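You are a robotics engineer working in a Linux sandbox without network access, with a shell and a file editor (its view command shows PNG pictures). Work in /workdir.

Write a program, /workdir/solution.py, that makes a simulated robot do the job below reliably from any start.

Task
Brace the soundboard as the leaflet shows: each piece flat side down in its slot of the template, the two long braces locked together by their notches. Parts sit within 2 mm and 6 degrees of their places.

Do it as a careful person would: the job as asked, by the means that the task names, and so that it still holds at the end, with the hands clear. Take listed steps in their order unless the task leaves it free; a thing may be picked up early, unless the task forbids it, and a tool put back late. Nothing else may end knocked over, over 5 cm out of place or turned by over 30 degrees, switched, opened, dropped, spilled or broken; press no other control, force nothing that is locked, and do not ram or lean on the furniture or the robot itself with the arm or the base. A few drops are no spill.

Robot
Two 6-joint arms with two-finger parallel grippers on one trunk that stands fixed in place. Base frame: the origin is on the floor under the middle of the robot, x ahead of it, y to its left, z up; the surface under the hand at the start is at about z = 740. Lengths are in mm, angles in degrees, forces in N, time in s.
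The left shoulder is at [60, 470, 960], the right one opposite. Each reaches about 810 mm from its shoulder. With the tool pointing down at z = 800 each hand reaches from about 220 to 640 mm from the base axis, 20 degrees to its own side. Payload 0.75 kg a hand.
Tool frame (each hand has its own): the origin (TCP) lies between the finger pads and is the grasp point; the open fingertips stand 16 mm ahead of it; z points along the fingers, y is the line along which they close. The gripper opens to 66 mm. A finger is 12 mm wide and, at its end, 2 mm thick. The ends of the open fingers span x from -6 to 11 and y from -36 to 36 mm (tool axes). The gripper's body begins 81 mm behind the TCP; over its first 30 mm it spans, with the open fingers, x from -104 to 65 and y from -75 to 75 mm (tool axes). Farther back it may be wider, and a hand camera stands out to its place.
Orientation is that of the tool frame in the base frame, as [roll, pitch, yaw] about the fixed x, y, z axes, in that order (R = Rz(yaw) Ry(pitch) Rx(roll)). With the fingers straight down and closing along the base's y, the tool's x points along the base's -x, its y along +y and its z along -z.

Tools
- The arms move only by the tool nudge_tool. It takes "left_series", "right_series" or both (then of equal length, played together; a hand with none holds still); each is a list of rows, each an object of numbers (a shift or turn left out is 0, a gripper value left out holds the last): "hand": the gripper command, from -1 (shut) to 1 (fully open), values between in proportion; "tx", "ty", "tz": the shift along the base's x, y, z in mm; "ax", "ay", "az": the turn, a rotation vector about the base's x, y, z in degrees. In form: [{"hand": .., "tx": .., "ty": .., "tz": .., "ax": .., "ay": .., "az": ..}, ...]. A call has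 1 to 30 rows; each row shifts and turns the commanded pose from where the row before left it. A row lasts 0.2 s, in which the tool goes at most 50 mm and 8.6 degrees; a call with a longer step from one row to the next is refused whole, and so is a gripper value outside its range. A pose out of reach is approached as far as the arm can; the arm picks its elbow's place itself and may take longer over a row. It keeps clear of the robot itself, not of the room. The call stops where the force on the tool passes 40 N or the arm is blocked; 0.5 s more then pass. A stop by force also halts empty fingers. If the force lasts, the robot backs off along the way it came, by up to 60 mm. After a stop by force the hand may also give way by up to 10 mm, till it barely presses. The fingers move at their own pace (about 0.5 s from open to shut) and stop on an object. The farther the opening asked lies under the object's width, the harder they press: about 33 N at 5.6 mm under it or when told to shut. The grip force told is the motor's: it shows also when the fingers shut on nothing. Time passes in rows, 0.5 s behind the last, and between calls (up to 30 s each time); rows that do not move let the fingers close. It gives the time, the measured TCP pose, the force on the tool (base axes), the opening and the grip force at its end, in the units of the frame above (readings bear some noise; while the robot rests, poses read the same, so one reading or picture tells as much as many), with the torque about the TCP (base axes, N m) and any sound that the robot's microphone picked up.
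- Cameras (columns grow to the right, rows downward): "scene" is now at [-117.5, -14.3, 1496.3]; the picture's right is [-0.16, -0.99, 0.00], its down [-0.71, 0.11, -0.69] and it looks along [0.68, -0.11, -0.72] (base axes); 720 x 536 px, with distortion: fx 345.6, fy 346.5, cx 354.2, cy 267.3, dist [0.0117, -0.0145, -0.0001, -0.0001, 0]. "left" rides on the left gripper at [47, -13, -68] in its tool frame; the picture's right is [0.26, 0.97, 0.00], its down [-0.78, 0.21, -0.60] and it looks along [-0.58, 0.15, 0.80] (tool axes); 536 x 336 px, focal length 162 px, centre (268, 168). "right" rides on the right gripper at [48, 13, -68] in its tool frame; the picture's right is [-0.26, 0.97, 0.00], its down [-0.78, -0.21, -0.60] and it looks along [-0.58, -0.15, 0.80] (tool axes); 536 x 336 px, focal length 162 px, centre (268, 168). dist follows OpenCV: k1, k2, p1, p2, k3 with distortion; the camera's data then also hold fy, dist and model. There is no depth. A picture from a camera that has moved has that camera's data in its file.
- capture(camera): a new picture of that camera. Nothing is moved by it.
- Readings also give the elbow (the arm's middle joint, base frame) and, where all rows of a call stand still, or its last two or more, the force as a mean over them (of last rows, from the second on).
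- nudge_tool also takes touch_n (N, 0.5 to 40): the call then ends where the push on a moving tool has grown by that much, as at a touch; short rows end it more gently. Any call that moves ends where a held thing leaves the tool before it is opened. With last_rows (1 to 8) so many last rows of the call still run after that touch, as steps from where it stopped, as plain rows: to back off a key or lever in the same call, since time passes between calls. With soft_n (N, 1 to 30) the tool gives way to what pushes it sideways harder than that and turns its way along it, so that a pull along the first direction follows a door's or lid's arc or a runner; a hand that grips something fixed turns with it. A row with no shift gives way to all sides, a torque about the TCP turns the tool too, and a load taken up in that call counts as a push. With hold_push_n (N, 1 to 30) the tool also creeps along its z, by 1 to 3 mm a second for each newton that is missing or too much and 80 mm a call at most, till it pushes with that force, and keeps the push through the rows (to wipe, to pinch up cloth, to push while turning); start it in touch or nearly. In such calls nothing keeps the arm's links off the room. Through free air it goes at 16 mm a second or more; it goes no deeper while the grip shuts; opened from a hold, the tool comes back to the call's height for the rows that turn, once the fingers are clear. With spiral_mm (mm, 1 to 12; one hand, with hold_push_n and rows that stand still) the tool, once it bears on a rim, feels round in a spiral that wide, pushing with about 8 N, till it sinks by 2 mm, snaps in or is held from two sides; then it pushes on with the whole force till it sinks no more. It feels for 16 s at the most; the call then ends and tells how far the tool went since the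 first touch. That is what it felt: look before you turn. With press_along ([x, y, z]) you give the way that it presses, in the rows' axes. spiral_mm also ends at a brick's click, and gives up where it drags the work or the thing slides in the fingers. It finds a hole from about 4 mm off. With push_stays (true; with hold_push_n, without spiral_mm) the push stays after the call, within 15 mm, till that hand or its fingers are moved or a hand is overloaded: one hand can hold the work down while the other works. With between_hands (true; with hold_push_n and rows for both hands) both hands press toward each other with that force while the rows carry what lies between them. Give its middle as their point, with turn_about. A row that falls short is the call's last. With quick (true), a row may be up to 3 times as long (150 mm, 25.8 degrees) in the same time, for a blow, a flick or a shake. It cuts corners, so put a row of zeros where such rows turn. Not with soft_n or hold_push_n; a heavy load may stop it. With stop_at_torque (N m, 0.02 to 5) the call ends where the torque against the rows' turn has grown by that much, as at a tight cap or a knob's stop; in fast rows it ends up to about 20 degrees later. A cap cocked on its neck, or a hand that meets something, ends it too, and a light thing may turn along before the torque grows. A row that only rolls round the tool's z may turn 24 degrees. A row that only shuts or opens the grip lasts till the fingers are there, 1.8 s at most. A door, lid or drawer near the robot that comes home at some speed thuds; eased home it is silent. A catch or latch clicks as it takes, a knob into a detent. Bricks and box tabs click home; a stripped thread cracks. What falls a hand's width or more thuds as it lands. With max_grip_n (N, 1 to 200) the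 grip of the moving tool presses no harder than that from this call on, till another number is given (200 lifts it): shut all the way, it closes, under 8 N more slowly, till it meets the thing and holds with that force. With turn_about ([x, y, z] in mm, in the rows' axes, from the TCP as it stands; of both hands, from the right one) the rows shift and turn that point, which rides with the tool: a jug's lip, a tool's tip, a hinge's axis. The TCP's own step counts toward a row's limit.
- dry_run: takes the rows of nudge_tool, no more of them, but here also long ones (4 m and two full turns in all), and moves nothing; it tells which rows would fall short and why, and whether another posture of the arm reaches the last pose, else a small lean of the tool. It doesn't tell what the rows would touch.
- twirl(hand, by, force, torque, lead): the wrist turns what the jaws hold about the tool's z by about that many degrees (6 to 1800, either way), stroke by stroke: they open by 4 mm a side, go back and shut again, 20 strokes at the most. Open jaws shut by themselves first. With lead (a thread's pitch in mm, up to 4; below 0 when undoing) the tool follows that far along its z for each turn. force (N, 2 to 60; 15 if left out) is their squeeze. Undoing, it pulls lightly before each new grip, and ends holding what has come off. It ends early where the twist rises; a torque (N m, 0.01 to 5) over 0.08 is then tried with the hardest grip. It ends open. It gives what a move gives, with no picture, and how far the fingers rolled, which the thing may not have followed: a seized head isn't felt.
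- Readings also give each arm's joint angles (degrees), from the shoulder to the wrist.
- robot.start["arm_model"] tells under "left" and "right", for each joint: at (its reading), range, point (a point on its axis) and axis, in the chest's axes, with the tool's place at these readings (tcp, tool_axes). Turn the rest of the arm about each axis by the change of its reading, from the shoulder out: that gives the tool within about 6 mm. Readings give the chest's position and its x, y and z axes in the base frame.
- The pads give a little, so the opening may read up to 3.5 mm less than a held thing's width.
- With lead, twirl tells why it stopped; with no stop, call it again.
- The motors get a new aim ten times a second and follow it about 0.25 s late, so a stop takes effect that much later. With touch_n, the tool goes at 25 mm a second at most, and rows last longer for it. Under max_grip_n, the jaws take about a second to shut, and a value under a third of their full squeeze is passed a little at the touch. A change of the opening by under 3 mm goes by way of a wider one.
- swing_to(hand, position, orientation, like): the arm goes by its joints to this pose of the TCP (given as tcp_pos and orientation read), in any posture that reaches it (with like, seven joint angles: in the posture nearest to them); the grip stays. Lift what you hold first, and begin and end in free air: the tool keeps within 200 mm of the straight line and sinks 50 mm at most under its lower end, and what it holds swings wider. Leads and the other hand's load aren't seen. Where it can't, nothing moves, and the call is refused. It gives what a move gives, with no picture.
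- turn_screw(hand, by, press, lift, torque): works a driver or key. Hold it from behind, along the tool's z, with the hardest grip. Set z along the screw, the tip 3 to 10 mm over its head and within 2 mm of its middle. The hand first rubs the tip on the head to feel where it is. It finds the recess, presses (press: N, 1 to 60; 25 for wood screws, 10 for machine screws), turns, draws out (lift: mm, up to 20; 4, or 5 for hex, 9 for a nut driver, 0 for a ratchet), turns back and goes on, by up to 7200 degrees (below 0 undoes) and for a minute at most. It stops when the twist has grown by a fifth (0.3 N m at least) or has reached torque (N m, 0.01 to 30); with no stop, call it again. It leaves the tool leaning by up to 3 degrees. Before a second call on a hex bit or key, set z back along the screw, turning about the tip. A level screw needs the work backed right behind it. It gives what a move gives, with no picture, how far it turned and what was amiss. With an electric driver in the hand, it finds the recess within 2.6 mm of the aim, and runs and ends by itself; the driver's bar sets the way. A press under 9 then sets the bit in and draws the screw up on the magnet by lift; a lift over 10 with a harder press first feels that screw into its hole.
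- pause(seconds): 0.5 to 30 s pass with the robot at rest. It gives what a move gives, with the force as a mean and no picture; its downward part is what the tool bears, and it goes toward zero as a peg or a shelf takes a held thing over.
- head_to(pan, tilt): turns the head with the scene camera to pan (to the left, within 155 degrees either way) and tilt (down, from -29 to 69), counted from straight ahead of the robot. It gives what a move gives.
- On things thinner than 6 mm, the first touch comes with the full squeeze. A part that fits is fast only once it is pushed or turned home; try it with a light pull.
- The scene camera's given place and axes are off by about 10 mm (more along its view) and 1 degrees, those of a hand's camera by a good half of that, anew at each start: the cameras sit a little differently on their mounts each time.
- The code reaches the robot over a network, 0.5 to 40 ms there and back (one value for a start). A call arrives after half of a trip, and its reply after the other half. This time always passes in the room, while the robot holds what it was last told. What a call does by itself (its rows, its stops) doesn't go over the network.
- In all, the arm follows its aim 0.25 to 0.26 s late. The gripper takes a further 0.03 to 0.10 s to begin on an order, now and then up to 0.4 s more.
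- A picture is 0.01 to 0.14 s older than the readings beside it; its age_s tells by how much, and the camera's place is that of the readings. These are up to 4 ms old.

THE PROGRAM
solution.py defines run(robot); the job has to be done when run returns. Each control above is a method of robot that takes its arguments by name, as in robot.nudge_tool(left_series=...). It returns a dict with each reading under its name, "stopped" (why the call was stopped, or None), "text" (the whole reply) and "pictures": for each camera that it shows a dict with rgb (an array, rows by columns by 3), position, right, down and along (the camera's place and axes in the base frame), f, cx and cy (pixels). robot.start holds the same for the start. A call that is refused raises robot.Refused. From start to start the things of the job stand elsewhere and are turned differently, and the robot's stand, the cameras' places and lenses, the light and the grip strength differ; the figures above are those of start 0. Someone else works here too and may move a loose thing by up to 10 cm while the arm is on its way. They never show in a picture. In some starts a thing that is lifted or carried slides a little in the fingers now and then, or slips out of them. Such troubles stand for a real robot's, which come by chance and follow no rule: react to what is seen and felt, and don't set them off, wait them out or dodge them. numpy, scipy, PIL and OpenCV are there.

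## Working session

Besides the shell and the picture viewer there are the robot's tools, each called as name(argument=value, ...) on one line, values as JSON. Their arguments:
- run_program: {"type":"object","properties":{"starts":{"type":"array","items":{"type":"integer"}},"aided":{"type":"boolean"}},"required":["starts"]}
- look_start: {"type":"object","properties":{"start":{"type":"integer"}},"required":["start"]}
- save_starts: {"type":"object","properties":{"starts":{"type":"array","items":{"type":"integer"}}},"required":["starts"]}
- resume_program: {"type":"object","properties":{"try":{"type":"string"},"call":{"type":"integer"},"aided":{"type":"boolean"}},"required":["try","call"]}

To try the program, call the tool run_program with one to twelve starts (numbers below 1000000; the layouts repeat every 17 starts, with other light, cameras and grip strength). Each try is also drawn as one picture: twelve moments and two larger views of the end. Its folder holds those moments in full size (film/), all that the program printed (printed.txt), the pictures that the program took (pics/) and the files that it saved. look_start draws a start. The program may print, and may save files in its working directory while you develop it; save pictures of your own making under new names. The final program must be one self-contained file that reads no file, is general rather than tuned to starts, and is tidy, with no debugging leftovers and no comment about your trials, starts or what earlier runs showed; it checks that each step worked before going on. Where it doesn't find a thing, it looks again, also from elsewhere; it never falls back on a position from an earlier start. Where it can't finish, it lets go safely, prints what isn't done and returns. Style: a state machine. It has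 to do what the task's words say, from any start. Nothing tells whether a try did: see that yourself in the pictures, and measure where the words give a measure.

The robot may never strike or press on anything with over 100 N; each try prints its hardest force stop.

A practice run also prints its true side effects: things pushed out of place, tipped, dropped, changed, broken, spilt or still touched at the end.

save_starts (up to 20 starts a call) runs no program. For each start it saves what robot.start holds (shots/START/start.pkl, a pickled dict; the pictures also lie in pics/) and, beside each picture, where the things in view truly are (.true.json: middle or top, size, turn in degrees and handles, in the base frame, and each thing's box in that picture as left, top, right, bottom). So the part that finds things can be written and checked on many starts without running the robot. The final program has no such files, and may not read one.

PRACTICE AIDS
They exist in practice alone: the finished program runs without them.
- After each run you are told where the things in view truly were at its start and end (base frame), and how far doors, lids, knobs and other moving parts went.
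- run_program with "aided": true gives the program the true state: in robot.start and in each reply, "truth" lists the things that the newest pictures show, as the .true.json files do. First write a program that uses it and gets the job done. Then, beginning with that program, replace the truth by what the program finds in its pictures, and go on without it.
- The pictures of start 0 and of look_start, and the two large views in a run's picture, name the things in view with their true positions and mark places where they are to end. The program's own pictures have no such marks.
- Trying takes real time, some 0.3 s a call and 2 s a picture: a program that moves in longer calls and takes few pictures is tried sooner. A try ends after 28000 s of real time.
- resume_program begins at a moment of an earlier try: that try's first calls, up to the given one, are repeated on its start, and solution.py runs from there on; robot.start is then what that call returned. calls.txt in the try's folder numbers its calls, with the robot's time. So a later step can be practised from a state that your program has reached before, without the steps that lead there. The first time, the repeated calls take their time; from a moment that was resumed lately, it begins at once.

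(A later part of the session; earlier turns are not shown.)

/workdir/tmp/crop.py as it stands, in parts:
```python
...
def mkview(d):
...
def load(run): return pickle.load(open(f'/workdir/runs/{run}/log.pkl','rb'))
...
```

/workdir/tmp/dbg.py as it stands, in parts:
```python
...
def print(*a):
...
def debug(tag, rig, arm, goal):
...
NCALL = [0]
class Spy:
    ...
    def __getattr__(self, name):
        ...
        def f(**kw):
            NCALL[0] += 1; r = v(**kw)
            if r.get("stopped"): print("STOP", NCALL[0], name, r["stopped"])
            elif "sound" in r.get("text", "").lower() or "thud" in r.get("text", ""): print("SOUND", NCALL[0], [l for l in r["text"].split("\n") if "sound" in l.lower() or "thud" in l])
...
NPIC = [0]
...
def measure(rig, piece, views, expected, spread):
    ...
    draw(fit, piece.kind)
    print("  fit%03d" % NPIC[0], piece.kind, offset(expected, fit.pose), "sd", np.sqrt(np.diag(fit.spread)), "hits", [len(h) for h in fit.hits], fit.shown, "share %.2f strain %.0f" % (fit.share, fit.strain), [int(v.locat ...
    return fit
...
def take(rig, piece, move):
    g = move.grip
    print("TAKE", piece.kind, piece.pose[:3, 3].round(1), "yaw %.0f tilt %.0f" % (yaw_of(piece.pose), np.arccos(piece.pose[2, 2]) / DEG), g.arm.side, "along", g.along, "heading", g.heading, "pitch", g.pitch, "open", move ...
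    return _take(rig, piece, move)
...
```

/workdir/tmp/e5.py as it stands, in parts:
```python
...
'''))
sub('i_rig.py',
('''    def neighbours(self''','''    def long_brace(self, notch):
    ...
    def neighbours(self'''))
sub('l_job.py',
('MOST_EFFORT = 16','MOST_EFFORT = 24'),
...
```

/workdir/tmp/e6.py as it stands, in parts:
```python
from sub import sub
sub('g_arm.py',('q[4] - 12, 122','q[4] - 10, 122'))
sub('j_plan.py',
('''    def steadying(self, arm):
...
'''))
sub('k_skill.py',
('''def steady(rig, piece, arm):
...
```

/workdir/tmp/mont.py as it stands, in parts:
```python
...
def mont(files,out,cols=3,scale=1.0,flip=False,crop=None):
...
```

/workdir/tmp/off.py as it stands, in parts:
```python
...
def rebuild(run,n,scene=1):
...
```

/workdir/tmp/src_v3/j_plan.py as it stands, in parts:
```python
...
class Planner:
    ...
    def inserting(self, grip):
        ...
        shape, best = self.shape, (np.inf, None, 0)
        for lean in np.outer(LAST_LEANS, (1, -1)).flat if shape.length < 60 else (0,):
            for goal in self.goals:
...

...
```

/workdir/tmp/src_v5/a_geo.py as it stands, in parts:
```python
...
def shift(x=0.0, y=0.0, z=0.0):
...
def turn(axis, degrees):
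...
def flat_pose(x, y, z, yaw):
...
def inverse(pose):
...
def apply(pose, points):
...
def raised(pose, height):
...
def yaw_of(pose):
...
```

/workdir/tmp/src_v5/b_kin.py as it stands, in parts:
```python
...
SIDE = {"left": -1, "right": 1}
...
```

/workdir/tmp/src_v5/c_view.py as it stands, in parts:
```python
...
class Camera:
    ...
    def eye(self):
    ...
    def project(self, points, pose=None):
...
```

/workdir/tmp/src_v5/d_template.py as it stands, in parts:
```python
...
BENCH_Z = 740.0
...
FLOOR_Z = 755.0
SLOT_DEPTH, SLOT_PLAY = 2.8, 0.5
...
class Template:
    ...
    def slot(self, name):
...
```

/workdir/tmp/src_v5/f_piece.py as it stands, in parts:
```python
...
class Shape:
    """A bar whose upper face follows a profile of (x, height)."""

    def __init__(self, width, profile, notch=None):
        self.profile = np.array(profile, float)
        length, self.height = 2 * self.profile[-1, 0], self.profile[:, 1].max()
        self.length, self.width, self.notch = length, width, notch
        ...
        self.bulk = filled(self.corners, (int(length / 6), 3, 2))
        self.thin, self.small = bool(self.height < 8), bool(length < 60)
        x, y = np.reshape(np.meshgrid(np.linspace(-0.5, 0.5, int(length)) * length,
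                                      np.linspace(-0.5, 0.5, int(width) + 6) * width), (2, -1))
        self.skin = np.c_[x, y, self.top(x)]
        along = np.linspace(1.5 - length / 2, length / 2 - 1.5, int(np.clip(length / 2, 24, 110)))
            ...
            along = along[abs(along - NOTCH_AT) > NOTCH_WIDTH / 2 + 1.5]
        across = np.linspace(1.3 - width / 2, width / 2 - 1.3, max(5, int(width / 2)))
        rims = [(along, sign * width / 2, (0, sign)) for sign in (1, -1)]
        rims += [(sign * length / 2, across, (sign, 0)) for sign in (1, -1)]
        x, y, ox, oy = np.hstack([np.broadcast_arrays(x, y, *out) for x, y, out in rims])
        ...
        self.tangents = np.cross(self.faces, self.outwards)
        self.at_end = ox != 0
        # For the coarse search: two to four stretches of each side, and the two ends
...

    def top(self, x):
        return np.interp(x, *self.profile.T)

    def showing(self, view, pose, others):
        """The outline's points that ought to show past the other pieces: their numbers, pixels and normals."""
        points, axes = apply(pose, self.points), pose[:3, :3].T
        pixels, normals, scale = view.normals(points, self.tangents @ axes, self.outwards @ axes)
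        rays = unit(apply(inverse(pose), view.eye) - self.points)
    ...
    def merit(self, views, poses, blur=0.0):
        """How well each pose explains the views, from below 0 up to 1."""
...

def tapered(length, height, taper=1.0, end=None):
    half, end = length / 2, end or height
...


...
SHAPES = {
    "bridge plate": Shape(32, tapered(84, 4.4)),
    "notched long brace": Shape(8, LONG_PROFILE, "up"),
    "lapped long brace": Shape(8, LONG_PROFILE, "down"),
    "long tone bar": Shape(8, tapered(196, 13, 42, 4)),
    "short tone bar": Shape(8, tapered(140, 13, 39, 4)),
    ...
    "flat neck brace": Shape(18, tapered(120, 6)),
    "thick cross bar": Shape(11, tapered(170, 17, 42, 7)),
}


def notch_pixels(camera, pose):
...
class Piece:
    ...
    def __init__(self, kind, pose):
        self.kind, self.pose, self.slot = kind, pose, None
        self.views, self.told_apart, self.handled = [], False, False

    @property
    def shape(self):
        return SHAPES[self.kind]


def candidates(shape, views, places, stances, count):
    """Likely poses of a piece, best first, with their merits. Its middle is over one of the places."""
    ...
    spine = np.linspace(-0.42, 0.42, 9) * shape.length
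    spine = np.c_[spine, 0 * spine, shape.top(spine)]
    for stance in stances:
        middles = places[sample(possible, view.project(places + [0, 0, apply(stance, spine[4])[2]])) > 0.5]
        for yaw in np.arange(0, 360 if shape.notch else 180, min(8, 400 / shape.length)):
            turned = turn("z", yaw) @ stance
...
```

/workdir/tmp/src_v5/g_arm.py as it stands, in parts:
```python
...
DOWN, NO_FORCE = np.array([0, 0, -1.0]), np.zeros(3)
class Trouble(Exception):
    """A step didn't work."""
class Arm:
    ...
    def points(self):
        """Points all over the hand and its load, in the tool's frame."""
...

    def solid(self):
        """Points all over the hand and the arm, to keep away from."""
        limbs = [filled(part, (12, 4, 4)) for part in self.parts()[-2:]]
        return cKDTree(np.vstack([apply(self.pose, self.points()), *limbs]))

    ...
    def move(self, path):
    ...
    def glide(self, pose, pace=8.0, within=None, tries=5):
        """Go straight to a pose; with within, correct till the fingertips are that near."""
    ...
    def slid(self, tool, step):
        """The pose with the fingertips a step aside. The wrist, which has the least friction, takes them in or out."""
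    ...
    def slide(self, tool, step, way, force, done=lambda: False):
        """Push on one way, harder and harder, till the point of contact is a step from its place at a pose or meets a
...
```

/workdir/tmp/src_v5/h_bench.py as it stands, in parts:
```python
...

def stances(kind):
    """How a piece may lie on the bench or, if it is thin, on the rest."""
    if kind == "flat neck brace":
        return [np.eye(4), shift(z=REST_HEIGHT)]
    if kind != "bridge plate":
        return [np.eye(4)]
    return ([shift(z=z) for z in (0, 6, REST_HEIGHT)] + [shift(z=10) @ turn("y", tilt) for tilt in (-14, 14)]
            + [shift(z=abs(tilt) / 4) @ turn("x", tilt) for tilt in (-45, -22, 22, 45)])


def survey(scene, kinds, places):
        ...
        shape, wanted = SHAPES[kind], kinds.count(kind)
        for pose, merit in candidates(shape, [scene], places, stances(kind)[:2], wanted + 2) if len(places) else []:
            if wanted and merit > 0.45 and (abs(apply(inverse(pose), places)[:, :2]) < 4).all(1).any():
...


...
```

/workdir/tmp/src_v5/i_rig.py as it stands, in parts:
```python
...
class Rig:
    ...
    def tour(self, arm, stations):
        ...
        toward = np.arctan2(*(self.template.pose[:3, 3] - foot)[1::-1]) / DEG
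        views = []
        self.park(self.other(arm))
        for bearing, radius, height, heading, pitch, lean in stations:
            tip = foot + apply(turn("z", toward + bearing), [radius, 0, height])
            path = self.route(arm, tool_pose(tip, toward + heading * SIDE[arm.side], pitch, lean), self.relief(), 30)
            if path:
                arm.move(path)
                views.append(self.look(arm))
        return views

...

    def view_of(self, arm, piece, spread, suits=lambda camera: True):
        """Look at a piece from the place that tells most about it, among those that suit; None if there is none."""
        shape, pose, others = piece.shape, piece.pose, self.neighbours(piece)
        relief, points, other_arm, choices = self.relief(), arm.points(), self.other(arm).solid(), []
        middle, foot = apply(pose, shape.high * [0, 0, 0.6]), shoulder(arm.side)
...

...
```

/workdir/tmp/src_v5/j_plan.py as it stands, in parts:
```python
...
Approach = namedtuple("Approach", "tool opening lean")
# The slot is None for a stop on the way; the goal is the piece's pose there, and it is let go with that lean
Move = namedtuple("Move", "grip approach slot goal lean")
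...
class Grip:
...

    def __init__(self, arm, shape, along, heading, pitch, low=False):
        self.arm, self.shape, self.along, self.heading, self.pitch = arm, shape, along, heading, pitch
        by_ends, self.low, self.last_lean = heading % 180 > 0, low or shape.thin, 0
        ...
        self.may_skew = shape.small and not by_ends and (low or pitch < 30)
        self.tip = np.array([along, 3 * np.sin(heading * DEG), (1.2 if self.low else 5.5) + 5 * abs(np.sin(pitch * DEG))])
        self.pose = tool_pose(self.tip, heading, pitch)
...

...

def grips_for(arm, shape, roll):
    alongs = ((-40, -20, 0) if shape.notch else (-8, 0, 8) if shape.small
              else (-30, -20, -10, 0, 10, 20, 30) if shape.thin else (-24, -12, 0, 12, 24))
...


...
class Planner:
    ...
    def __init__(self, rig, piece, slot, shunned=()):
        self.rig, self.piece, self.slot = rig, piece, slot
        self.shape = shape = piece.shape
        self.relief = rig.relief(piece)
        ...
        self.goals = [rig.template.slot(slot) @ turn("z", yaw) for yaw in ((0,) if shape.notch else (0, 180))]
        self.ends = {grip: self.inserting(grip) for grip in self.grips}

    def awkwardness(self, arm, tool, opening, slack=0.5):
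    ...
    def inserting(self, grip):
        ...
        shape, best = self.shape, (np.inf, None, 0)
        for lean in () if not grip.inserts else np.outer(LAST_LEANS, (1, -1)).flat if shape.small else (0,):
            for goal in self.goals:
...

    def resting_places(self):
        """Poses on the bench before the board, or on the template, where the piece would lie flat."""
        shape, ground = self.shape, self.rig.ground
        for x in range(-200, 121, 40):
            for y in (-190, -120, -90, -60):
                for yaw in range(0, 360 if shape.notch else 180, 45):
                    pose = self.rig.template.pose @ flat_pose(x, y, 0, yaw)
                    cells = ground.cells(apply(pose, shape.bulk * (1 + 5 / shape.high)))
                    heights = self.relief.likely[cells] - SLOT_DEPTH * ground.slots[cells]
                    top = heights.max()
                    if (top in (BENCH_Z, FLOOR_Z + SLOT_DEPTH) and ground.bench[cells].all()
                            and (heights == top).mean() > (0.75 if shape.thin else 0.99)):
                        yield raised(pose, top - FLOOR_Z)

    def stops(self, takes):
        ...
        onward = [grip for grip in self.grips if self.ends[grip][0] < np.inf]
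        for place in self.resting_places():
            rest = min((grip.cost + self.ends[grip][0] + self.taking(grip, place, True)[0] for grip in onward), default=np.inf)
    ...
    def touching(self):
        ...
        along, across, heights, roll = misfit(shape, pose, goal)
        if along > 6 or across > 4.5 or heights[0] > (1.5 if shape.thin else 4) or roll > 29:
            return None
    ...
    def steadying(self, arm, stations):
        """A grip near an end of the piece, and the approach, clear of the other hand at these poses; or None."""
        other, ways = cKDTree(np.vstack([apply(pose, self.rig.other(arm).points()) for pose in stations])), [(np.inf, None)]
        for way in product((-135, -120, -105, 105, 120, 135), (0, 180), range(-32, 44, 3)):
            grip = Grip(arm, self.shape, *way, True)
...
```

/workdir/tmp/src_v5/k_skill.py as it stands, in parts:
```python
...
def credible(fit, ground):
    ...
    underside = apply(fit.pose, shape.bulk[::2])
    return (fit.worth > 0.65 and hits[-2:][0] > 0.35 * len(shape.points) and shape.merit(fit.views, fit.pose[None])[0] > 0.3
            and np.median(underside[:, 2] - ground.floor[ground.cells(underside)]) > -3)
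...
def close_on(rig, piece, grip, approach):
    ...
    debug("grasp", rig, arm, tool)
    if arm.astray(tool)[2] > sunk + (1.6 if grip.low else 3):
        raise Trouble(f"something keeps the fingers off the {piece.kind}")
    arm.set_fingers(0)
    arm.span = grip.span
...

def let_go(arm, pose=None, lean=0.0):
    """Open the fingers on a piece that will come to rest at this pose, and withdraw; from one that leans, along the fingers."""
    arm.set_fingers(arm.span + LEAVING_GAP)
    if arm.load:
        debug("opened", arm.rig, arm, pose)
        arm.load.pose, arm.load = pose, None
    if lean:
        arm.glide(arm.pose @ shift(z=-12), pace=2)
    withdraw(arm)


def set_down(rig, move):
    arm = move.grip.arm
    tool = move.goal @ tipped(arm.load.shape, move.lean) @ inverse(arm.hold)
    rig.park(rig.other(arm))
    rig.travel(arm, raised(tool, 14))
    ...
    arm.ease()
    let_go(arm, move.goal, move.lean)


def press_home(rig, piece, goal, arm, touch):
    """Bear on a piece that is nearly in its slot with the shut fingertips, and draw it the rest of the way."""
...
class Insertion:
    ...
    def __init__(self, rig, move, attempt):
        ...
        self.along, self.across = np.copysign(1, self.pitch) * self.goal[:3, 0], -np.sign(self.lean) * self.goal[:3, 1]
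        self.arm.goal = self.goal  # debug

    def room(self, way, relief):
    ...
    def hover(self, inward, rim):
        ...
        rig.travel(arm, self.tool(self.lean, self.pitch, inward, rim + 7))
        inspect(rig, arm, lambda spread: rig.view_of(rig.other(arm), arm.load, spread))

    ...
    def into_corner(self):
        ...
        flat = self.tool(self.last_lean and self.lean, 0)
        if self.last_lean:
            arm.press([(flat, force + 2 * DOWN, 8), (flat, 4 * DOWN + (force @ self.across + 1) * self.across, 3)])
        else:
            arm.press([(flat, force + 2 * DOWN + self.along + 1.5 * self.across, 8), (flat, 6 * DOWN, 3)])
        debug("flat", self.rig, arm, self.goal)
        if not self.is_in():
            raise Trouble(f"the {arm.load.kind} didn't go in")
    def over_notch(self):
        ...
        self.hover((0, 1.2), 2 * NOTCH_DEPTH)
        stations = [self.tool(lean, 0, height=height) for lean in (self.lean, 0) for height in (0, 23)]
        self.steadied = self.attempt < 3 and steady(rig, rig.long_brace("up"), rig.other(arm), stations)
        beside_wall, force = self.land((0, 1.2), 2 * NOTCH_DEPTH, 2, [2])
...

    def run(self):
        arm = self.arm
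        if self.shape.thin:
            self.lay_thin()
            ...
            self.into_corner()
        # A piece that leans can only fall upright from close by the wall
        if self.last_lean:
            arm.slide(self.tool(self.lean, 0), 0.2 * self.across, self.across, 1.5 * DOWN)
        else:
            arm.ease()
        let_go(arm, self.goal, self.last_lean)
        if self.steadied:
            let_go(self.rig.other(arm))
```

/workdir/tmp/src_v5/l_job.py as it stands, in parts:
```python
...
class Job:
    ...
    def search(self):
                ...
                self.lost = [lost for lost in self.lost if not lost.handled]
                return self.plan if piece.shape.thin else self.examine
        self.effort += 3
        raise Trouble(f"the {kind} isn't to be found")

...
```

View /workdir/tmp/v.png

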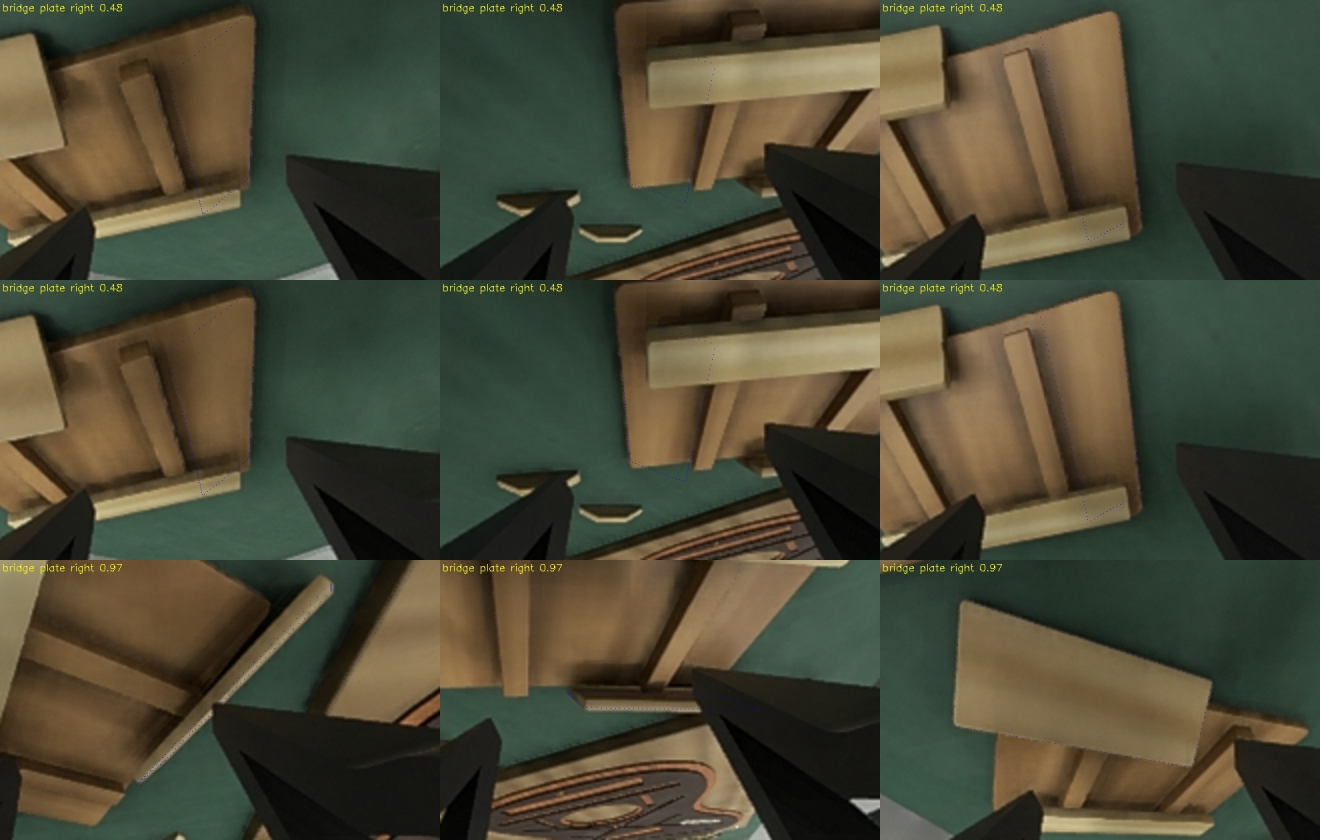

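```bash
cd /workdir/tmp && cat sub.py && cat build.sh only.sh && cat > e1.py <<'E'
from sub import sub
sub('f_piece.py',
('''    """A bar whose upper face follows a profile of (x, height)."""

''','''    """A bar whose upper face follows a profile of (x, height)."""

    fallen = False

'''),
('''        self.thin, self.small = bool(self.height < 8), bool(length < 60)
''','''        self.small, self.thin = bool(length < 60), bool(length > 60 and self.height < 8)
        self.yaws = 360 if notch or self.fallen else 180
'''),
('self.skin = np.c_[x, y, self.top(x)]','self.skin = np.c_[x, np.minimum(y, self.flank(x)), self.top(x)]'),
('''        across = np.linspace(1.3 - width / 2, width / 2 - 1.3, max(5, int(width / 2)))
        rims = [(along, sign * width / 2, (0, sign)) for sign in (1, -1)]
''','''        across = np.linspace(1.3 - width / 2, self.flank(length / 2) - 1.3, max(5, int(width / 2)))
        rims = [(along, self.flank(along), (self.flank(along - 0.5) - self.flank(along + 0.5), 1)), (along, -width / 2, (0, -1))]
'''),
('self.at_end = ox != 0','self.at_end = oy == 0'),
('''        return np.interp(x, *self.profile.T)

''','''        return np.interp(x, *self.profile.T)

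    def flank(self, x):
        return self.width / 2

'''),
('''def tapered(length, height, taper=1.0, end=None):''','''class FallenShape(Shape):
    """A piece that has fallen on its side; its flat side faces -y."""

    fallen = True

    def __init__(self, upright):
        self.upright = upright
        super().__init__(upright.height, tapered(upright.length, upright.width))
        self.standing_at = shift(y=-(self.width + self.height) / 2)

    def flank(self, x):
        return self.upright.top(x) - self.width / 2


def tapered(length, height, taper=1.0, end=None):'''),
('''tapered(170, 17, 42, 7)),
}
''','''tapered(170, 17, 42, 7)),
}
FALLEN_FINGER_BRACE = FallenShape(SHAPES["finger brace"])
'''),
('''        self.views, self.told_apart, self.handled = [], False, False
''','''        self.views, self.told_apart, self.handled, self.fallen = [], False, False, False
'''),
('        return SHAPES[self.kind]','        return FALLEN_FINGER_BRACE if self.fallen else SHAPES[self.kind]'),
('np.arange(0, 360 if shape.notch else 180, min(8','np.arange(0, shape.yaws, min(8'),
('spine = np.c_[spine, 0 * spine, shape.top(spine)]','spine = np.c_[spine, 0 * spine + shape.flank(spine) / 2 - shape.width / 4, shape.top(spine)]'),
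)
sub('h_bench.py',
('''def stances(kind):
    """How a piece may lie on the bench or, if it is thin, on the rest."""
    if kind == "flat neck brace":
        return [np.eye(4), shift(z=REST_HEIGHT)]
    if kind != "bridge plate":
        return [np.eye(4)]
''','''def stances(shape):
    """How a piece may lie, the likeliest ways first: a thin one also on the rest, a small one also awry in a slot."""
    if shape.small:
        return [np.eye(4)] + [shift(z=-1.5) @ turn("x", tilt) for tilt in ((-20, 20) if shape.fallen else (-45, -22, 22, 45))]
    if shape is not SHAPES["bridge plate"]:
        return [np.eye(4), shift(z=REST_HEIGHT)][:1 + shape.thin]
'''),
('stances(kind)[:2]','stances(shape)[:1 + shape.thin]'),
)
sub('g_arm.py',
('''    def solid(self):
        """Points all over the hand and the arm, to keep away from."""
''','''    def solid(self, stations=()):
        """Points to keep away from: all over the arm and the hand, also at the poses that it is about to take."""
'''),
('cKDTree(np.vstack([apply(self.pose, self.points()), *limbs]))','cKDTree(np.vstack([apply(pose, self.points()) for pose in (self.pose, *stations)] + limbs))'),
)
sub('i_rig.py',
('''    def view_of(self, arm, piece, spread, suits=lambda camera: True):
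        """Look at a piece from the place that tells most about it, among those that suit; None if there is none."""
''','''    def view_of(self, arm, piece, spread, suits=lambda camera: True, stations=()):
        """Look at a piece from the place that tells most about it, among those that suit and leave the other hand room
        at its stations; None if there is none."""
'''),
('arm.points(), self.other(arm).solid(), []','arm.points(), self.other(arm).solid(stations), []'),
)
sub('j_plan.py',
('''# The slot is None for a stop on the way;''','''# The slot is None for a stop on the way;'''),
('''    def __init__(self, arm, shape, along, heading, pitch, low=False):
''','''    def __init__(self, arm, shape, along, heading, pitch, low=False, height=5.5):
'''),
('(1.2 if self.low else 5.5)','(1.2 if self.low else height)'),
('''def grips_for(arm, shape, roll):
''','''class TurningGrip(Grip):
    """A fallen piece is held by its ends, with the fingers pointing toward its flat side, to be turned upright."""

    def __init__(self, arm, shape, heading, pitch):
        super().__init__(arm, shape, 0, heading, pitch, True)
        self.tip[1], self.inserts, self.cost = 2 - shape.width / 2, True, 0
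        self.pose = tool_pose(self.tip, heading, pitch)


def grips_for(arm, shape, roll):
    if shape.fallen:
        return ([Grip(arm, shape, *way, True) for way in product((-4, 4), (0, 180), PITCHES)]
                + [TurningGrip(arm, shape, 180 + 90 * sign, sign * pitch) for sign in (1, -1) for pitch in (28, 32, 36, 41)])
'''),
('''        self.rig, self.piece, self.slot = rig, piece, slot
''','''        self.rig, self.piece, self.slot = rig, piece, None if piece.fallen else slot
'''),
('''        self.ends = {grip: self.inserting(grip) for grip in self.grips}
''','''        self.ends = {grip: (self.standing_up if piece.fallen else self.inserting)(grip) if grip.inserts else (np.inf, None, 0)
                     for grip in self.grips}
'''),
('for lean in () if not grip.inserts else np.outer','for lean in np.outer'),
('''    def resting_places(self):
        """Poses on the bench before the board, or on the template, where the piece would lie flat."""
        shape, ground = self.shape, self.rig.ground
        for x in range(-200, 121, 40):
            for y in (-190, -120, -90, -60):
                for yaw in range(0, 360 if shape.notch else 180, 45):
                    pose = self.rig.template.pose @ flat_pose(x, y, 0, yaw)
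                    cells = ground.cells(apply(pose, shape.bulk * (1 + 5 / shape.high)))
                    heights = self.relief.likely[cells] - SLOT_DEPTH * ground.slots[cells]
                    top = heights.max()
                    if (top in (BENCH_Z, FLOOR_Z + SLOT_DEPTH) and ground.bench[cells].all()
                            and (heights == top).mean() > (0.75 if shape.thin else 0.99)):
                        yield raised(pose, top - FLOOR_Z)
''','''    def standing_up(self, grip):
        """The least cost of tipping a fallen piece up onto its flat side, its pose before that, and the lean."""
        goals = [place @ inverse(self.shape.standing_at) for place in self.resting_places]
        return min([(np.inf, None, 0)] + [
            (((90 - lean) / 20) ** 2 + self.awkwardness(grip.arm, goal @ tipped(self.shape, lean) @ grip.pose, grip.span + LEAVING_GAP),
             goal, lean) for goal in goals for lean in (68, 76)], key=first)

    @cached_property
    def resting_places(self):
        """Poses on the bench before the board, or on the template, where the piece would lie flat."""
        shape, ground, places = self.shape, self.rig.ground, []
        for x, y, yaw in product(range(-200, 121, 40), (-190, -120, -90, -60), range(0, shape.yaws, 45)):
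            pose = self.rig.template.pose @ flat_pose(x, y, 0, yaw)
            cells = ground.cells(apply(pose, shape.bulk * (1 + 5 / shape.high)))
            heights = self.relief.likely[cells] - SLOT_DEPTH * ground.slots[cells]
            top = heights.max()
            if (top in (BENCH_Z, FLOOR_Z + SLOT_DEPTH) and ground.bench[cells].all()
                    and (heights == top).mean() > (0.75 if shape.thin else 0.99)):
                places.append(raised(pose, top - FLOOR_Z))
        return places
'''),
('for place in self.resting_places():','for place in self.resting_places:'),
('if along > 6 or across > 4.5 or','if shape.fallen or along > 6 or across > 4.5 or'),
('''        other, ways = cKDTree(np.vstack([apply(pose, self.rig.other(arm).points()) for pose in stations])), [(np.inf, None)]
''','''        other, ways = self.rig.other(arm).solid(stations), [(np.inf, None)]
'''),
)
sub('k_skill.py',
('''    return (fit.worth > 0.65 and''','''    return (fit.worth > 0.72 and'''),
('''    views = []
    for _ in range(3):
        views = another_view(rig, piece, ANYHOW, views)
    found = candidates(piece.shape, views + [rig.scene], places, stances(piece.kind), 4) if views else []
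    fits = [fit for fit in (measure(rig, piece, views, pose, ANYHOW) for pose, _ in found) if credible(fit, rig.ground)]
    if fits:
        piece.pose, piece.views = max(fits, key=lambda fit: fit.worth).pose, views
    return bool(fits)
''','''    views, fits = [], []
    for _ in range(3):
        views = another_view(rig, piece, ANYHOW, views)
    for piece.fallen in (False, True)[:1 + piece.shape.small] if views else ():
        found = candidates(piece.shape, views + [rig.scene], places, stances(piece.shape), 4)
        fits += [measure(rig, piece, views, pose, ANYHOW) for pose, _ in found]
    for fit in sorted(fits, key=lambda fit: -fit.worth):
        piece.pose, piece.fallen = fit.pose, fit.shape.fallen
        if fit is max(fits, key=lambda fit: fit.worth) and fit.worth > 0.8 and not credible(fit, rig.ground):
            views = another_view(rig, piece, fit.spread, views)
            fit = measure(rig, piece, views, fit.pose, ANYHOW)
        if credible(fit, rig.ground):
            piece.pose, piece.views = fit.pose, views
            return True
    return False
'''),
('''    if arm.astray(tool)[2] > sunk + (1.6 if grip.low else 3):
        raise Trouble(f"something keeps the fingers off the {piece.kind}")
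''','''    if not -2.3 < arm.astray(tool)[2] - sunk < (1.6 if grip.low else 3):
        raise Trouble(f"the fingers don't get to their place on the {piece.kind}")
'''),
('''    arm = move.grip.arm
    tool = move.goal @ tipped(arm.load.shape, move.lean) @ inverse(arm.hold)
''','''    arm, piece = move.grip.arm, move.grip.arm.load
    tool = move.goal @ tipped(piece.shape, move.lean) @ inverse(arm.hold)
'''),
('''    let_go(arm, move.goal, move.lean)
''','''    let_go(arm, move.goal, move.lean)
    if piece.fallen and move.lean:
        piece.pose, piece.fallen = move.goal @ piece.shape.standing_at, False
'''),
('''        self.arm.goal = self.goal  # debug
''','''        self.stations = [self.tool(lean, self.pitch, height=height) for lean in (self.lean, move.lean) for height in (0, 23)]
        self.arm.goal = self.goal  # debug
'''),
('rig.view_of(rig.other(arm), arm.load, spread))','rig.view_of(rig.other(arm), arm.load, spread, stations=self.stations))'),
('''        stations = [self.tool(lean, 0, height=height) for lean in (self.lean, 0) for height in (0, 23)]
''',''),
('rig.other(arm), stations)','rig.other(arm), self.stations)'),
('''        # A piece that leans can only fall upright from close by the wall
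        if self.last_lean:
            arm.slide(self.tool(self.lean, 0), 0.2 * self.across, self.across, 1.5 * DOWN)
        else:
            arm.ease()
        let_go(arm, self.goal, self.last_lean)
''','''        if self.last_lean:
            self.tip_back()
        else:
            arm.ease()
        let_go(arm, self.goal)
'''),
('''    def run(self):
        arm = self.arm
''','''    def tip_back(self):
        """Open the fingers on a piece that leans, and tip it upright with the one that it leans on."""
        arm = self.arm
        arm.ease()
        arm.set_fingers(arm.span + LEAVING_GAP)
        arm.glide(raised(arm.slid(arm.pose, -0.19 * abs(self.lean) * self.across), 4), pace=2)

    def run(self):
        arm = self.arm
'''),
)
sub('l_job.py',
('return self.plan if piece.shape.thin else self.examine','return self.examine if piece.shape.notch else self.plan'),
('''        self.effort += 3
''','''        self.effort += 6
'''),
)
E
python e1.py; grep -n "import" ../src/a_geo.py; sed -n 1,12p ../src/a_geo.py
```

```text
def sub(p,*pairs):
    p='/workdir/'+(p if '/' in p else 'src/'+p); s=open(p).read()
    for a,b in pairs:
        assert a in s,(p,a); s=s.replace(a,b)
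    open(p,'w').write(s)
cd /workdir; cat src/*.py tmp/dbg.py > solution.py; python -c "import solution"
cd /workdir; cat src/*.py tmp/dbg.py | sed "s/^ONLY = None/ONLY = $1/" > solution.py; python -c "import solution"
1:import copy
2:from collections import Counter, namedtuple
3:from functools import lru_cache
4:from itertools import product
6:import numpy as np
7:import cv2
8:from scipy import ndimage
9:from scipy.interpolate import CubicSpline
10:from scipy.linalg import block_diag
11:from scipy.spatial import ConvexHull, cKDTree
12:from scipy.spatial.transform import Rotation
import copy
from collections import Counter, namedtuple
from functools import lru_cache
from itertools import product

import numpy as np
import cv2
from scipy import ndimage
from scipy.interpolate import CubicSpline
from scipy.linalg import block_diag
from scipy.spatial import ConvexHull, cKDTree
from scipy.spatial.transform import Rotation
```

```bash
cd /workdir/tmp && cat > e2.py <<'E'
from sub import sub
sub('a_geo.py',('from functools import lru_cache','from functools import cached_property, lru_cache'))
sub('k_skill.py',
('''def let_go(arm, pose=None, lean=0.0):
    """Open the fingers on a piece that will come to rest at this pose, and withdraw; from one that leans, along the fingers."""
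    arm.set_fingers(arm.span + LEAVING_GAP)
    if arm.load:
        debug("opened", arm.rig, arm, pose)
        arm.load.pose, arm.load = pose, None
    if lean:
        arm.glide(arm.pose @ shift(z=-12), pace=2)
    withdraw(arm)
''','''def let_go(arm, pose=None):
    """Open the fingers on a piece that will come to rest at this pose."""
    arm.set_fingers(arm.span + LEAVING_GAP)
    if arm.load:
        debug("opened", arm.rig, arm, pose)
        arm.load.pose, arm.load = pose, None
'''),
('''    let_go(arm, move.goal, move.lean)
    if piece.fallen and move.lean:
        piece.pose, piece.fallen = move.goal @ piece.shape.standing_at, False
''','''    let_go(arm, move.goal)
    if piece.fallen and move.lean:
        piece.pose, piece.fallen = move.goal @ piece.shape.standing_at, False
    if move.lean:
        arm.glide(arm.pose @ shift(z=-12), pace=2)
    withdraw(arm)
'''),
('''        arm.set_fingers(arm.span + LEAVING_GAP)
        arm.glide(raised(arm.slid''','''        let_go(arm, self.goal)
        arm.glide(raised(arm.slid'''),
('''            arm.ease()
        let_go(arm, self.goal)
        if self.steadied:
            let_go(self.rig.other(arm))
''','''            arm.ease()
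            let_go(arm, self.goal)
        withdraw(arm)
        if self.steadied:
            let_go(self.rig.other(arm))
            withdraw(self.rig.other(arm))
'''))
sub('tmp/dbg.py',('''print("STOP", NCALL[0], name, r["stopped"])''','''print("STOP", NCALL[0], name, r["stopped"][:90], [(r[s + "_joint angles"], r[s + "_contact_force"]) for s in SIDE if s in r["stopped"]])'''),
('print("TAKE", piece.kind,','print("TAKE", piece.kind + " FALLEN" * piece.fallen,'),
('''"pitch", g.pitch,''','''"pitch", g.pitch, "h %.1f" % g.tip[2],'''),
('print("  fit%03d" % NPIC[0], piece.kind,','print("  fit%03d" % NPIC[0], piece.kind + " FALLEN" * piece.fallen,'))
E
python e2.py; cat off.py dev.py t35.py
```

```text
from crop import *
from PIL import Image
def pic(f):
    d=json.load(open(f.replace('.png','.json'))); d['rgb']=np.array(Image.open(f).convert('RGB')); return d
class R: pass
def rebuild(run,n,scene=1):
    s=int(run.split('start')[1]); r=R(); r.start=pickle.load(open(f'../shots/{s%17}/start.pkl','rb')); rig=Rig(r)
    e=load(run)[n-1]; fs=sorted(glob.glob(f'../runs/{run}/pics/*_scene.png')); p=pic(fs[scene])
    v=View('scene',p,given_pose(p),None); rig.template=T=Template.search(v); v.balance(T.gains(v)); rig.scene=v; rig.first_scene=v; rig.ground=Ground(T,v,v)
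    rig.pieces=[Piece(k,p) for k,p in e['others']]
    piece=Piece(e['kind'],e['expected']); rig.pieces.append(piece)
    return rig,piece,e
import glob,pickle,sys,time,json
exec(''.join(open(f).read() for f in sorted(glob.glob('/workdir/src/*.py'))))
np.set_printoptions(suppress=True,linewidth=170,precision=2)
def read(r,h): return frame(Rotation.from_euler('xyz',r[h+'_orientation'],degrees=True).as_matrix(),r[h+'_tcp_pos'])
def blackmask(v):
    g=blurred(v.raw,1); m=((g.max(2)<48)&(g[...,0]<1.2*g[...,1]+1)&(g[...,1]<1.2*g[...,0]+1)).astype(np.uint8)
    m=cv2.morphologyEx(m,cv2.MORPH_OPEN,np.ones((5,5))); return cv2.dilate(m,np.ones((5,5))).astype(np.float32)
from dev import *
class R: pass
s=2
r=R(); r.start=st=pickle.load(open(f'../shots/{s}/start.pkl','rb')); rig=Rig(r)
pic=st['pictures']['scene']; v=View('scene',pic,given_pose(pic),None); rig.template=T=Template.search(v)
v.hidden=shadow(v,rig.arms[0].parts()+rig.arms[1].parts())
rig.ground=G=Ground(T,v,v); G.bare|=(G.xs<T.pose[0,3]-168)|(G.ys>T.pose[1,3]+262)
tr=json.load(open(f'../shots/{s}/pics/000_scene.true.json'))['things']
rig.pieces=[Piece(t['name'],flat_pose(*t['centre'][:2],740,t['yaw'])) for t in tr if t['name']=='finger brace']
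p=max(rig.pieces,key=lambda p:p.pose[0,3]); print(p.pose[:3,3],yaw_of(p.pose),[ (t['name'],t['centre'],t['yaw']) for t in tr if 'leaf' in t['name']])
P=Planner(rig,p,'far upper finger brace')
for x in sorted([(round(c,1),g.low,g.along,g.heading,g.pitch,a.lean,a.opening,offset(g.pose,a.tool)[3:].round().tolist(),round(g.arm.solve(p.pose@a.tool)[1],1)) for c,g,a in P.takes()])[:8]: print(x)
for g in P.grips:
    if g.arm.side=='right' and (g.heading%180 or (g.low and g.along==0 and g.pitch<42)):
      for sk in ((0,) if g.heading%180 else (45,-45)):
        a=g.approach(sk,0,8); tool=p.pose@a.tool; R_=P.relief
        if g.arm.solve(tool)[1]>-20: print(g.heading,g.pitch,sk,round(g.arm.solve(tool)[1],1),R_.over(R_.known,apply(tool,finger_points(a.opening))).min().round(1),R_.over(R_.near,apply(tool,body_points('right'))).min().round(1))
im=cv2.resize(np.uint8(v.raw[150:260,400:560,::-1]),None,fx=5,fy=5,interpolation=cv2.INTER_CUBIC)
m=np.uint8(np.clip((G.fixed-740)*2,0,255)); m=cv2.cvtColor(m,cv2.COLOR_GRAY2BGR); c=G.cells(apply(p.pose,p.shape.bulk)); m[c]=(0,0,255); m[G.upright&(G.fixed<745)]=(90,0,0)
i,j=G.cells(p.pose[:3,3]); m=m[i-55:i+55,j-60:j+100][::-1,::-1]
cv2.imwrite('v.png',np.hstack([im,cv2.resize(m,(800,550),interpolation=cv2.INTER_NEAREST)]))
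```

```bash
cd /workdir/tmp && cat crop.py | head -30; cat > t40.py <<'E'
from off import *
import re
run=sys.argv[1]; n=int(sys.argv[2])
rig,piece,e=rebuild(run,n,-1)
views=mkviews(e) if 'mkviews' in dir() else None
E
grep -n "fit0[5-9]" ../runs/020_start122/log.txt | head -3 | cut -c1-100; for s in 121 123 125 128; do grep -A1 "isn't where it should be" ../runs/020_start$s/log.txt | grep -o "fit[0-9]*" | tr '\n' ' '; echo; done
```

```text
from dev import *
from mont import mont
def mkview(d):
    v=View(d['name'],dict(rgb=d['raw'],f=d['f'],cx=d['c'][0],cy=d['c'][1]),d['pose'],d['spread']); v.hidden=d['hidden'].astype(np.float32); v.located=d['located']; return v
def load(run): return pickle.load(open(f'/workdir/runs/{run}/log.pkl','rb'))
def show(e,fit=None,k=5,w=75,h=50,dots=True):
    V=[mkview(d) for d in e['views']]; sh=SHAPES[e['kind']]
    fit=fit or Fit(sh,V,e['expected'],e['expected'],e['spread']); out=[]
    for v in fit.views:
        px=v.project(apply(fit.pose,sh.points)); c=np.clip(np.median(px,0),[w,h],v.size-[w,h]).astype(int); o=c-[w,h]
        im=cv2.resize(np.uint8(v.raw[o[1]:o[1]+2*h,o[0]:o[0]+2*w,::-1]),None,fx=k,fy=k,interpolation=cv2.INTER_CUBIC)
        if dots:
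          for p in (px-o)*k: cv2.circle(im,(int(p[0]),int(p[1])),1,(255,0,0),-1)
        out.append(im[::-1,::-1].copy())
    return out
if __name__=='__main__':
    L=load(sys.argv[1]); mont(sum([show(L[int(i)-1]) for i in sys.argv[2:]],[]),'v.png',cols=2)
116:  fit050 finger brace [ 1.5   5.53  2.54 -6.04  1.24 -0.04] sd [0.2  0.25 0.33 1.44 0.76 0.27] h
118:  fit051 finger brace [  1.4    3.3    2.51 -26.24   1.32  -0.05] sd [0.17 0.28 0.29 1.92 0.58 0
121:  fit052 finger brace [  0.22  -4.91  -1.65 -25.37   4.8   -3.89] sd [0.22 0.27 0.36 1.63 0.78 0
fit036 fit061 fit064 
fit055 
fit010 fit085 
fit041 fit058 
```

```bash
cd /workdir/tmp && cat > t40.py <<'E'
from off import *
ims=[]
for a in sys.argv[1:]:
    run,n=a.split(':'); run='020_start'+run; n=int(n)
    rig,piece,e=rebuild(run,n,-1)
    rig.pieces.remove(piece)
    views=[mkview(d) for d in e['views']]
    places=rig.ground.about(e['expected'][:3,3],40)
    fits=[];t=time.time()
    for piece.fallen in (False,True):
        found=candidates(piece.shape,views+[rig.scene],places,stances(piece.shape),4)
        fits+=[measure(rig,piece,views,p,ANYHOW) for p,_ in found]
    fits.sort(key=lambda f:-f.worth); print(a,'%.0fs'%(time.time()-t))
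    for f in fits[:3]+[g for g in fits if g.shape.fallen!=fits[0].shape.fallen][:1]: print('  ',f.shape.fallen,'worth %.2f share %.2f'%(f.worth,f.share),f.pose[:3,3],'yaw %.0f roll %.0f'%(yaw_of(f.pose),roll_of(f.pose)),credible(f,rig.ground),'merit %.2f'%f.shape.merit(f.views,f.pose[None])[0])
    f=fits[0]
    for v in f.views[:3]:
        k,w,h=4,52,32;px=v.project(apply(f.pose,f.shape.points)); c=np.clip(np.median(px,0),[w,h],v.size-[w,h]).astype(int); o=c-[w,h]
        im=cv2.resize(np.uint8(v.raw[o[1]:o[1]+2*h,o[0]:o[0]+2*w,::-1]),None,fx=k,fy=k,interpolation=cv2.INTER_CUBIC)
        for p in (px-o)*k: cv2.circle(im,(int(p[0]),int(p[1])),1,(255,0,0),-1)
        ims.append(im)
    if not piece.fallen==f.shape.fallen: piece.fallen=f.shape.fallen
    piece.pose=f.pose; rig.pieces.append(piece); t=time.time()
    c,m=Planner(rig,piece,'far lower finger brace').best(); print('   plan %.1f %.0fs'%(c,time.time()-t),m and (type(m.grip).__name__,m.grip.arm.side,m.grip.heading,m.grip.pitch,m.slot,m.goal[:3,3],round(yaw_of(m.goal)),m.lean))
    if m and not m.slot and not m.lean:
        piece.pose=m.goal; c,m=Planner(rig,piece,'far lower finger brace').best(); print('   then %.1f'%c,m and (type(m.grip).__name__,m.grip.arm.side,m.grip.heading,m.grip.pitch,m.slot,m.goal[:3,3],m.lean))
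mont(ims,'v.png',cols=3)
E
python t40.py 122:52 121:64 123:55 125:85 128:58
```

```text
122:52 3s
   True worth 0.99 share 1.00 [ 568.72 -116.67  757.78] yaw 136 roll -2 True merit 0.94
   True worth 0.98 share 1.00 [ 568.75 -116.65  757.78] yaw 136 roll -2 True merit 0.94
   False worth 0.60 share 0.61 [ 536.36 -129.62  760.56] yaw 131 roll -46 False merit 0.29
   False worth 0.60 share 0.61 [ 536.36 -129.62  760.56] yaw 131 roll -46 False merit 0.29
   plan 7.5 1s ('Grip', 'right', 180, 20, None, array([454.33,  -4.17, 757.8 ]), -179, 0)
   then 1.9 ('TurningGrip', 'right', 270, 41, None, array([333.34,  -5.29, 740.  ]), 76)
121:64 4s
   True worth 0.99 share 1.00 [ 553.37 -123.25  757.81] yaw 136 roll -3 True merit 0.94
   True worth 0.99 share 1.00 [ 553.36 -123.25  757.8 ] yaw 136 roll -3 True merit 0.94
   True worth 0.98 share 1.00 [ 553.4  -123.21  757.8 ] yaw 136 roll -3 True merit 0.94
   False worth 0.55 share 0.57 [ 557.23 -119.51  761.47] yaw 135 roll -57 False merit 0.56
   plan 7.5 0s ('Grip', 'right', 0, 10, None, array([448.95,  -9.13, 757.8 ]), 0, 0)
   then 1.8 ('TurningGrip', 'left', 90, -36, None, array([327.82, -48.73, 740.  ]), 76)
123:55 4s
   True worth 0.75 share 0.78 [ 556.28 -108.52  754.49] yaw 135 roll -15 True merit 0.87
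   True worth 0.75 share 0.78 [ 556.31 -108.51  754.51] yaw 135 roll -16 True merit 0.87
   False worth 0.65 share 0.69 [ 558.35 -106.15  758.3 ] yaw 135 roll -58 False merit 0.36
   False worth 0.65 share 0.69 [ 558.35 -106.15  758.3 ] yaw 135 roll -58 False merit 0.36
   plan inf 0s None
125:85 3s
   True worth 0.98 share 1.00 [597.08 -98.65 757.68] yaw 90 roll -1 True merit 0.93
   True worth 0.97 share 1.00 [597.12 -98.64 757.66] yaw 90 roll -1 True merit 0.93
   True worth 0.93 share 1.00 [597.16 -98.64 757.65] yaw 90 roll -1 True merit 0.93
   False worth 0.85 share 0.89 [598.22 -50.88 759.05] yaw 140 roll -4 False merit 0.55
   plan 2.1 0s ('TurningGrip', 'right', 90, -36, None, array([375.18,  34.99, 740.  ]), -90, 76)
128:58 3s
   True worth 0.98 share 1.00 [554.97 -68.31 757.76] yaw 135 roll -3 True merit 0.94
   True worth 0.97 share 1.00 [554.99 -68.31 757.76] yaw 135 roll -3 True merit 0.94
   True worth 0.94 share 1.00 [554.95 -68.32 757.75] yaw 135 roll -3 True merit 0.94
   False worth 0.52 share 0.54 [557.23 -57.58 754.45] yaw 138 roll -39 False merit 0.44
   plan 9.4 1s ('Grip', 'right', 180, 28, None, array([438.58,  47.21, 757.8 ]), -180, 0)
   then 1.9 ('TurningGrip', 'right', 270, 41, None, array([317.62,   7.08, 740.  ]), 76)
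```

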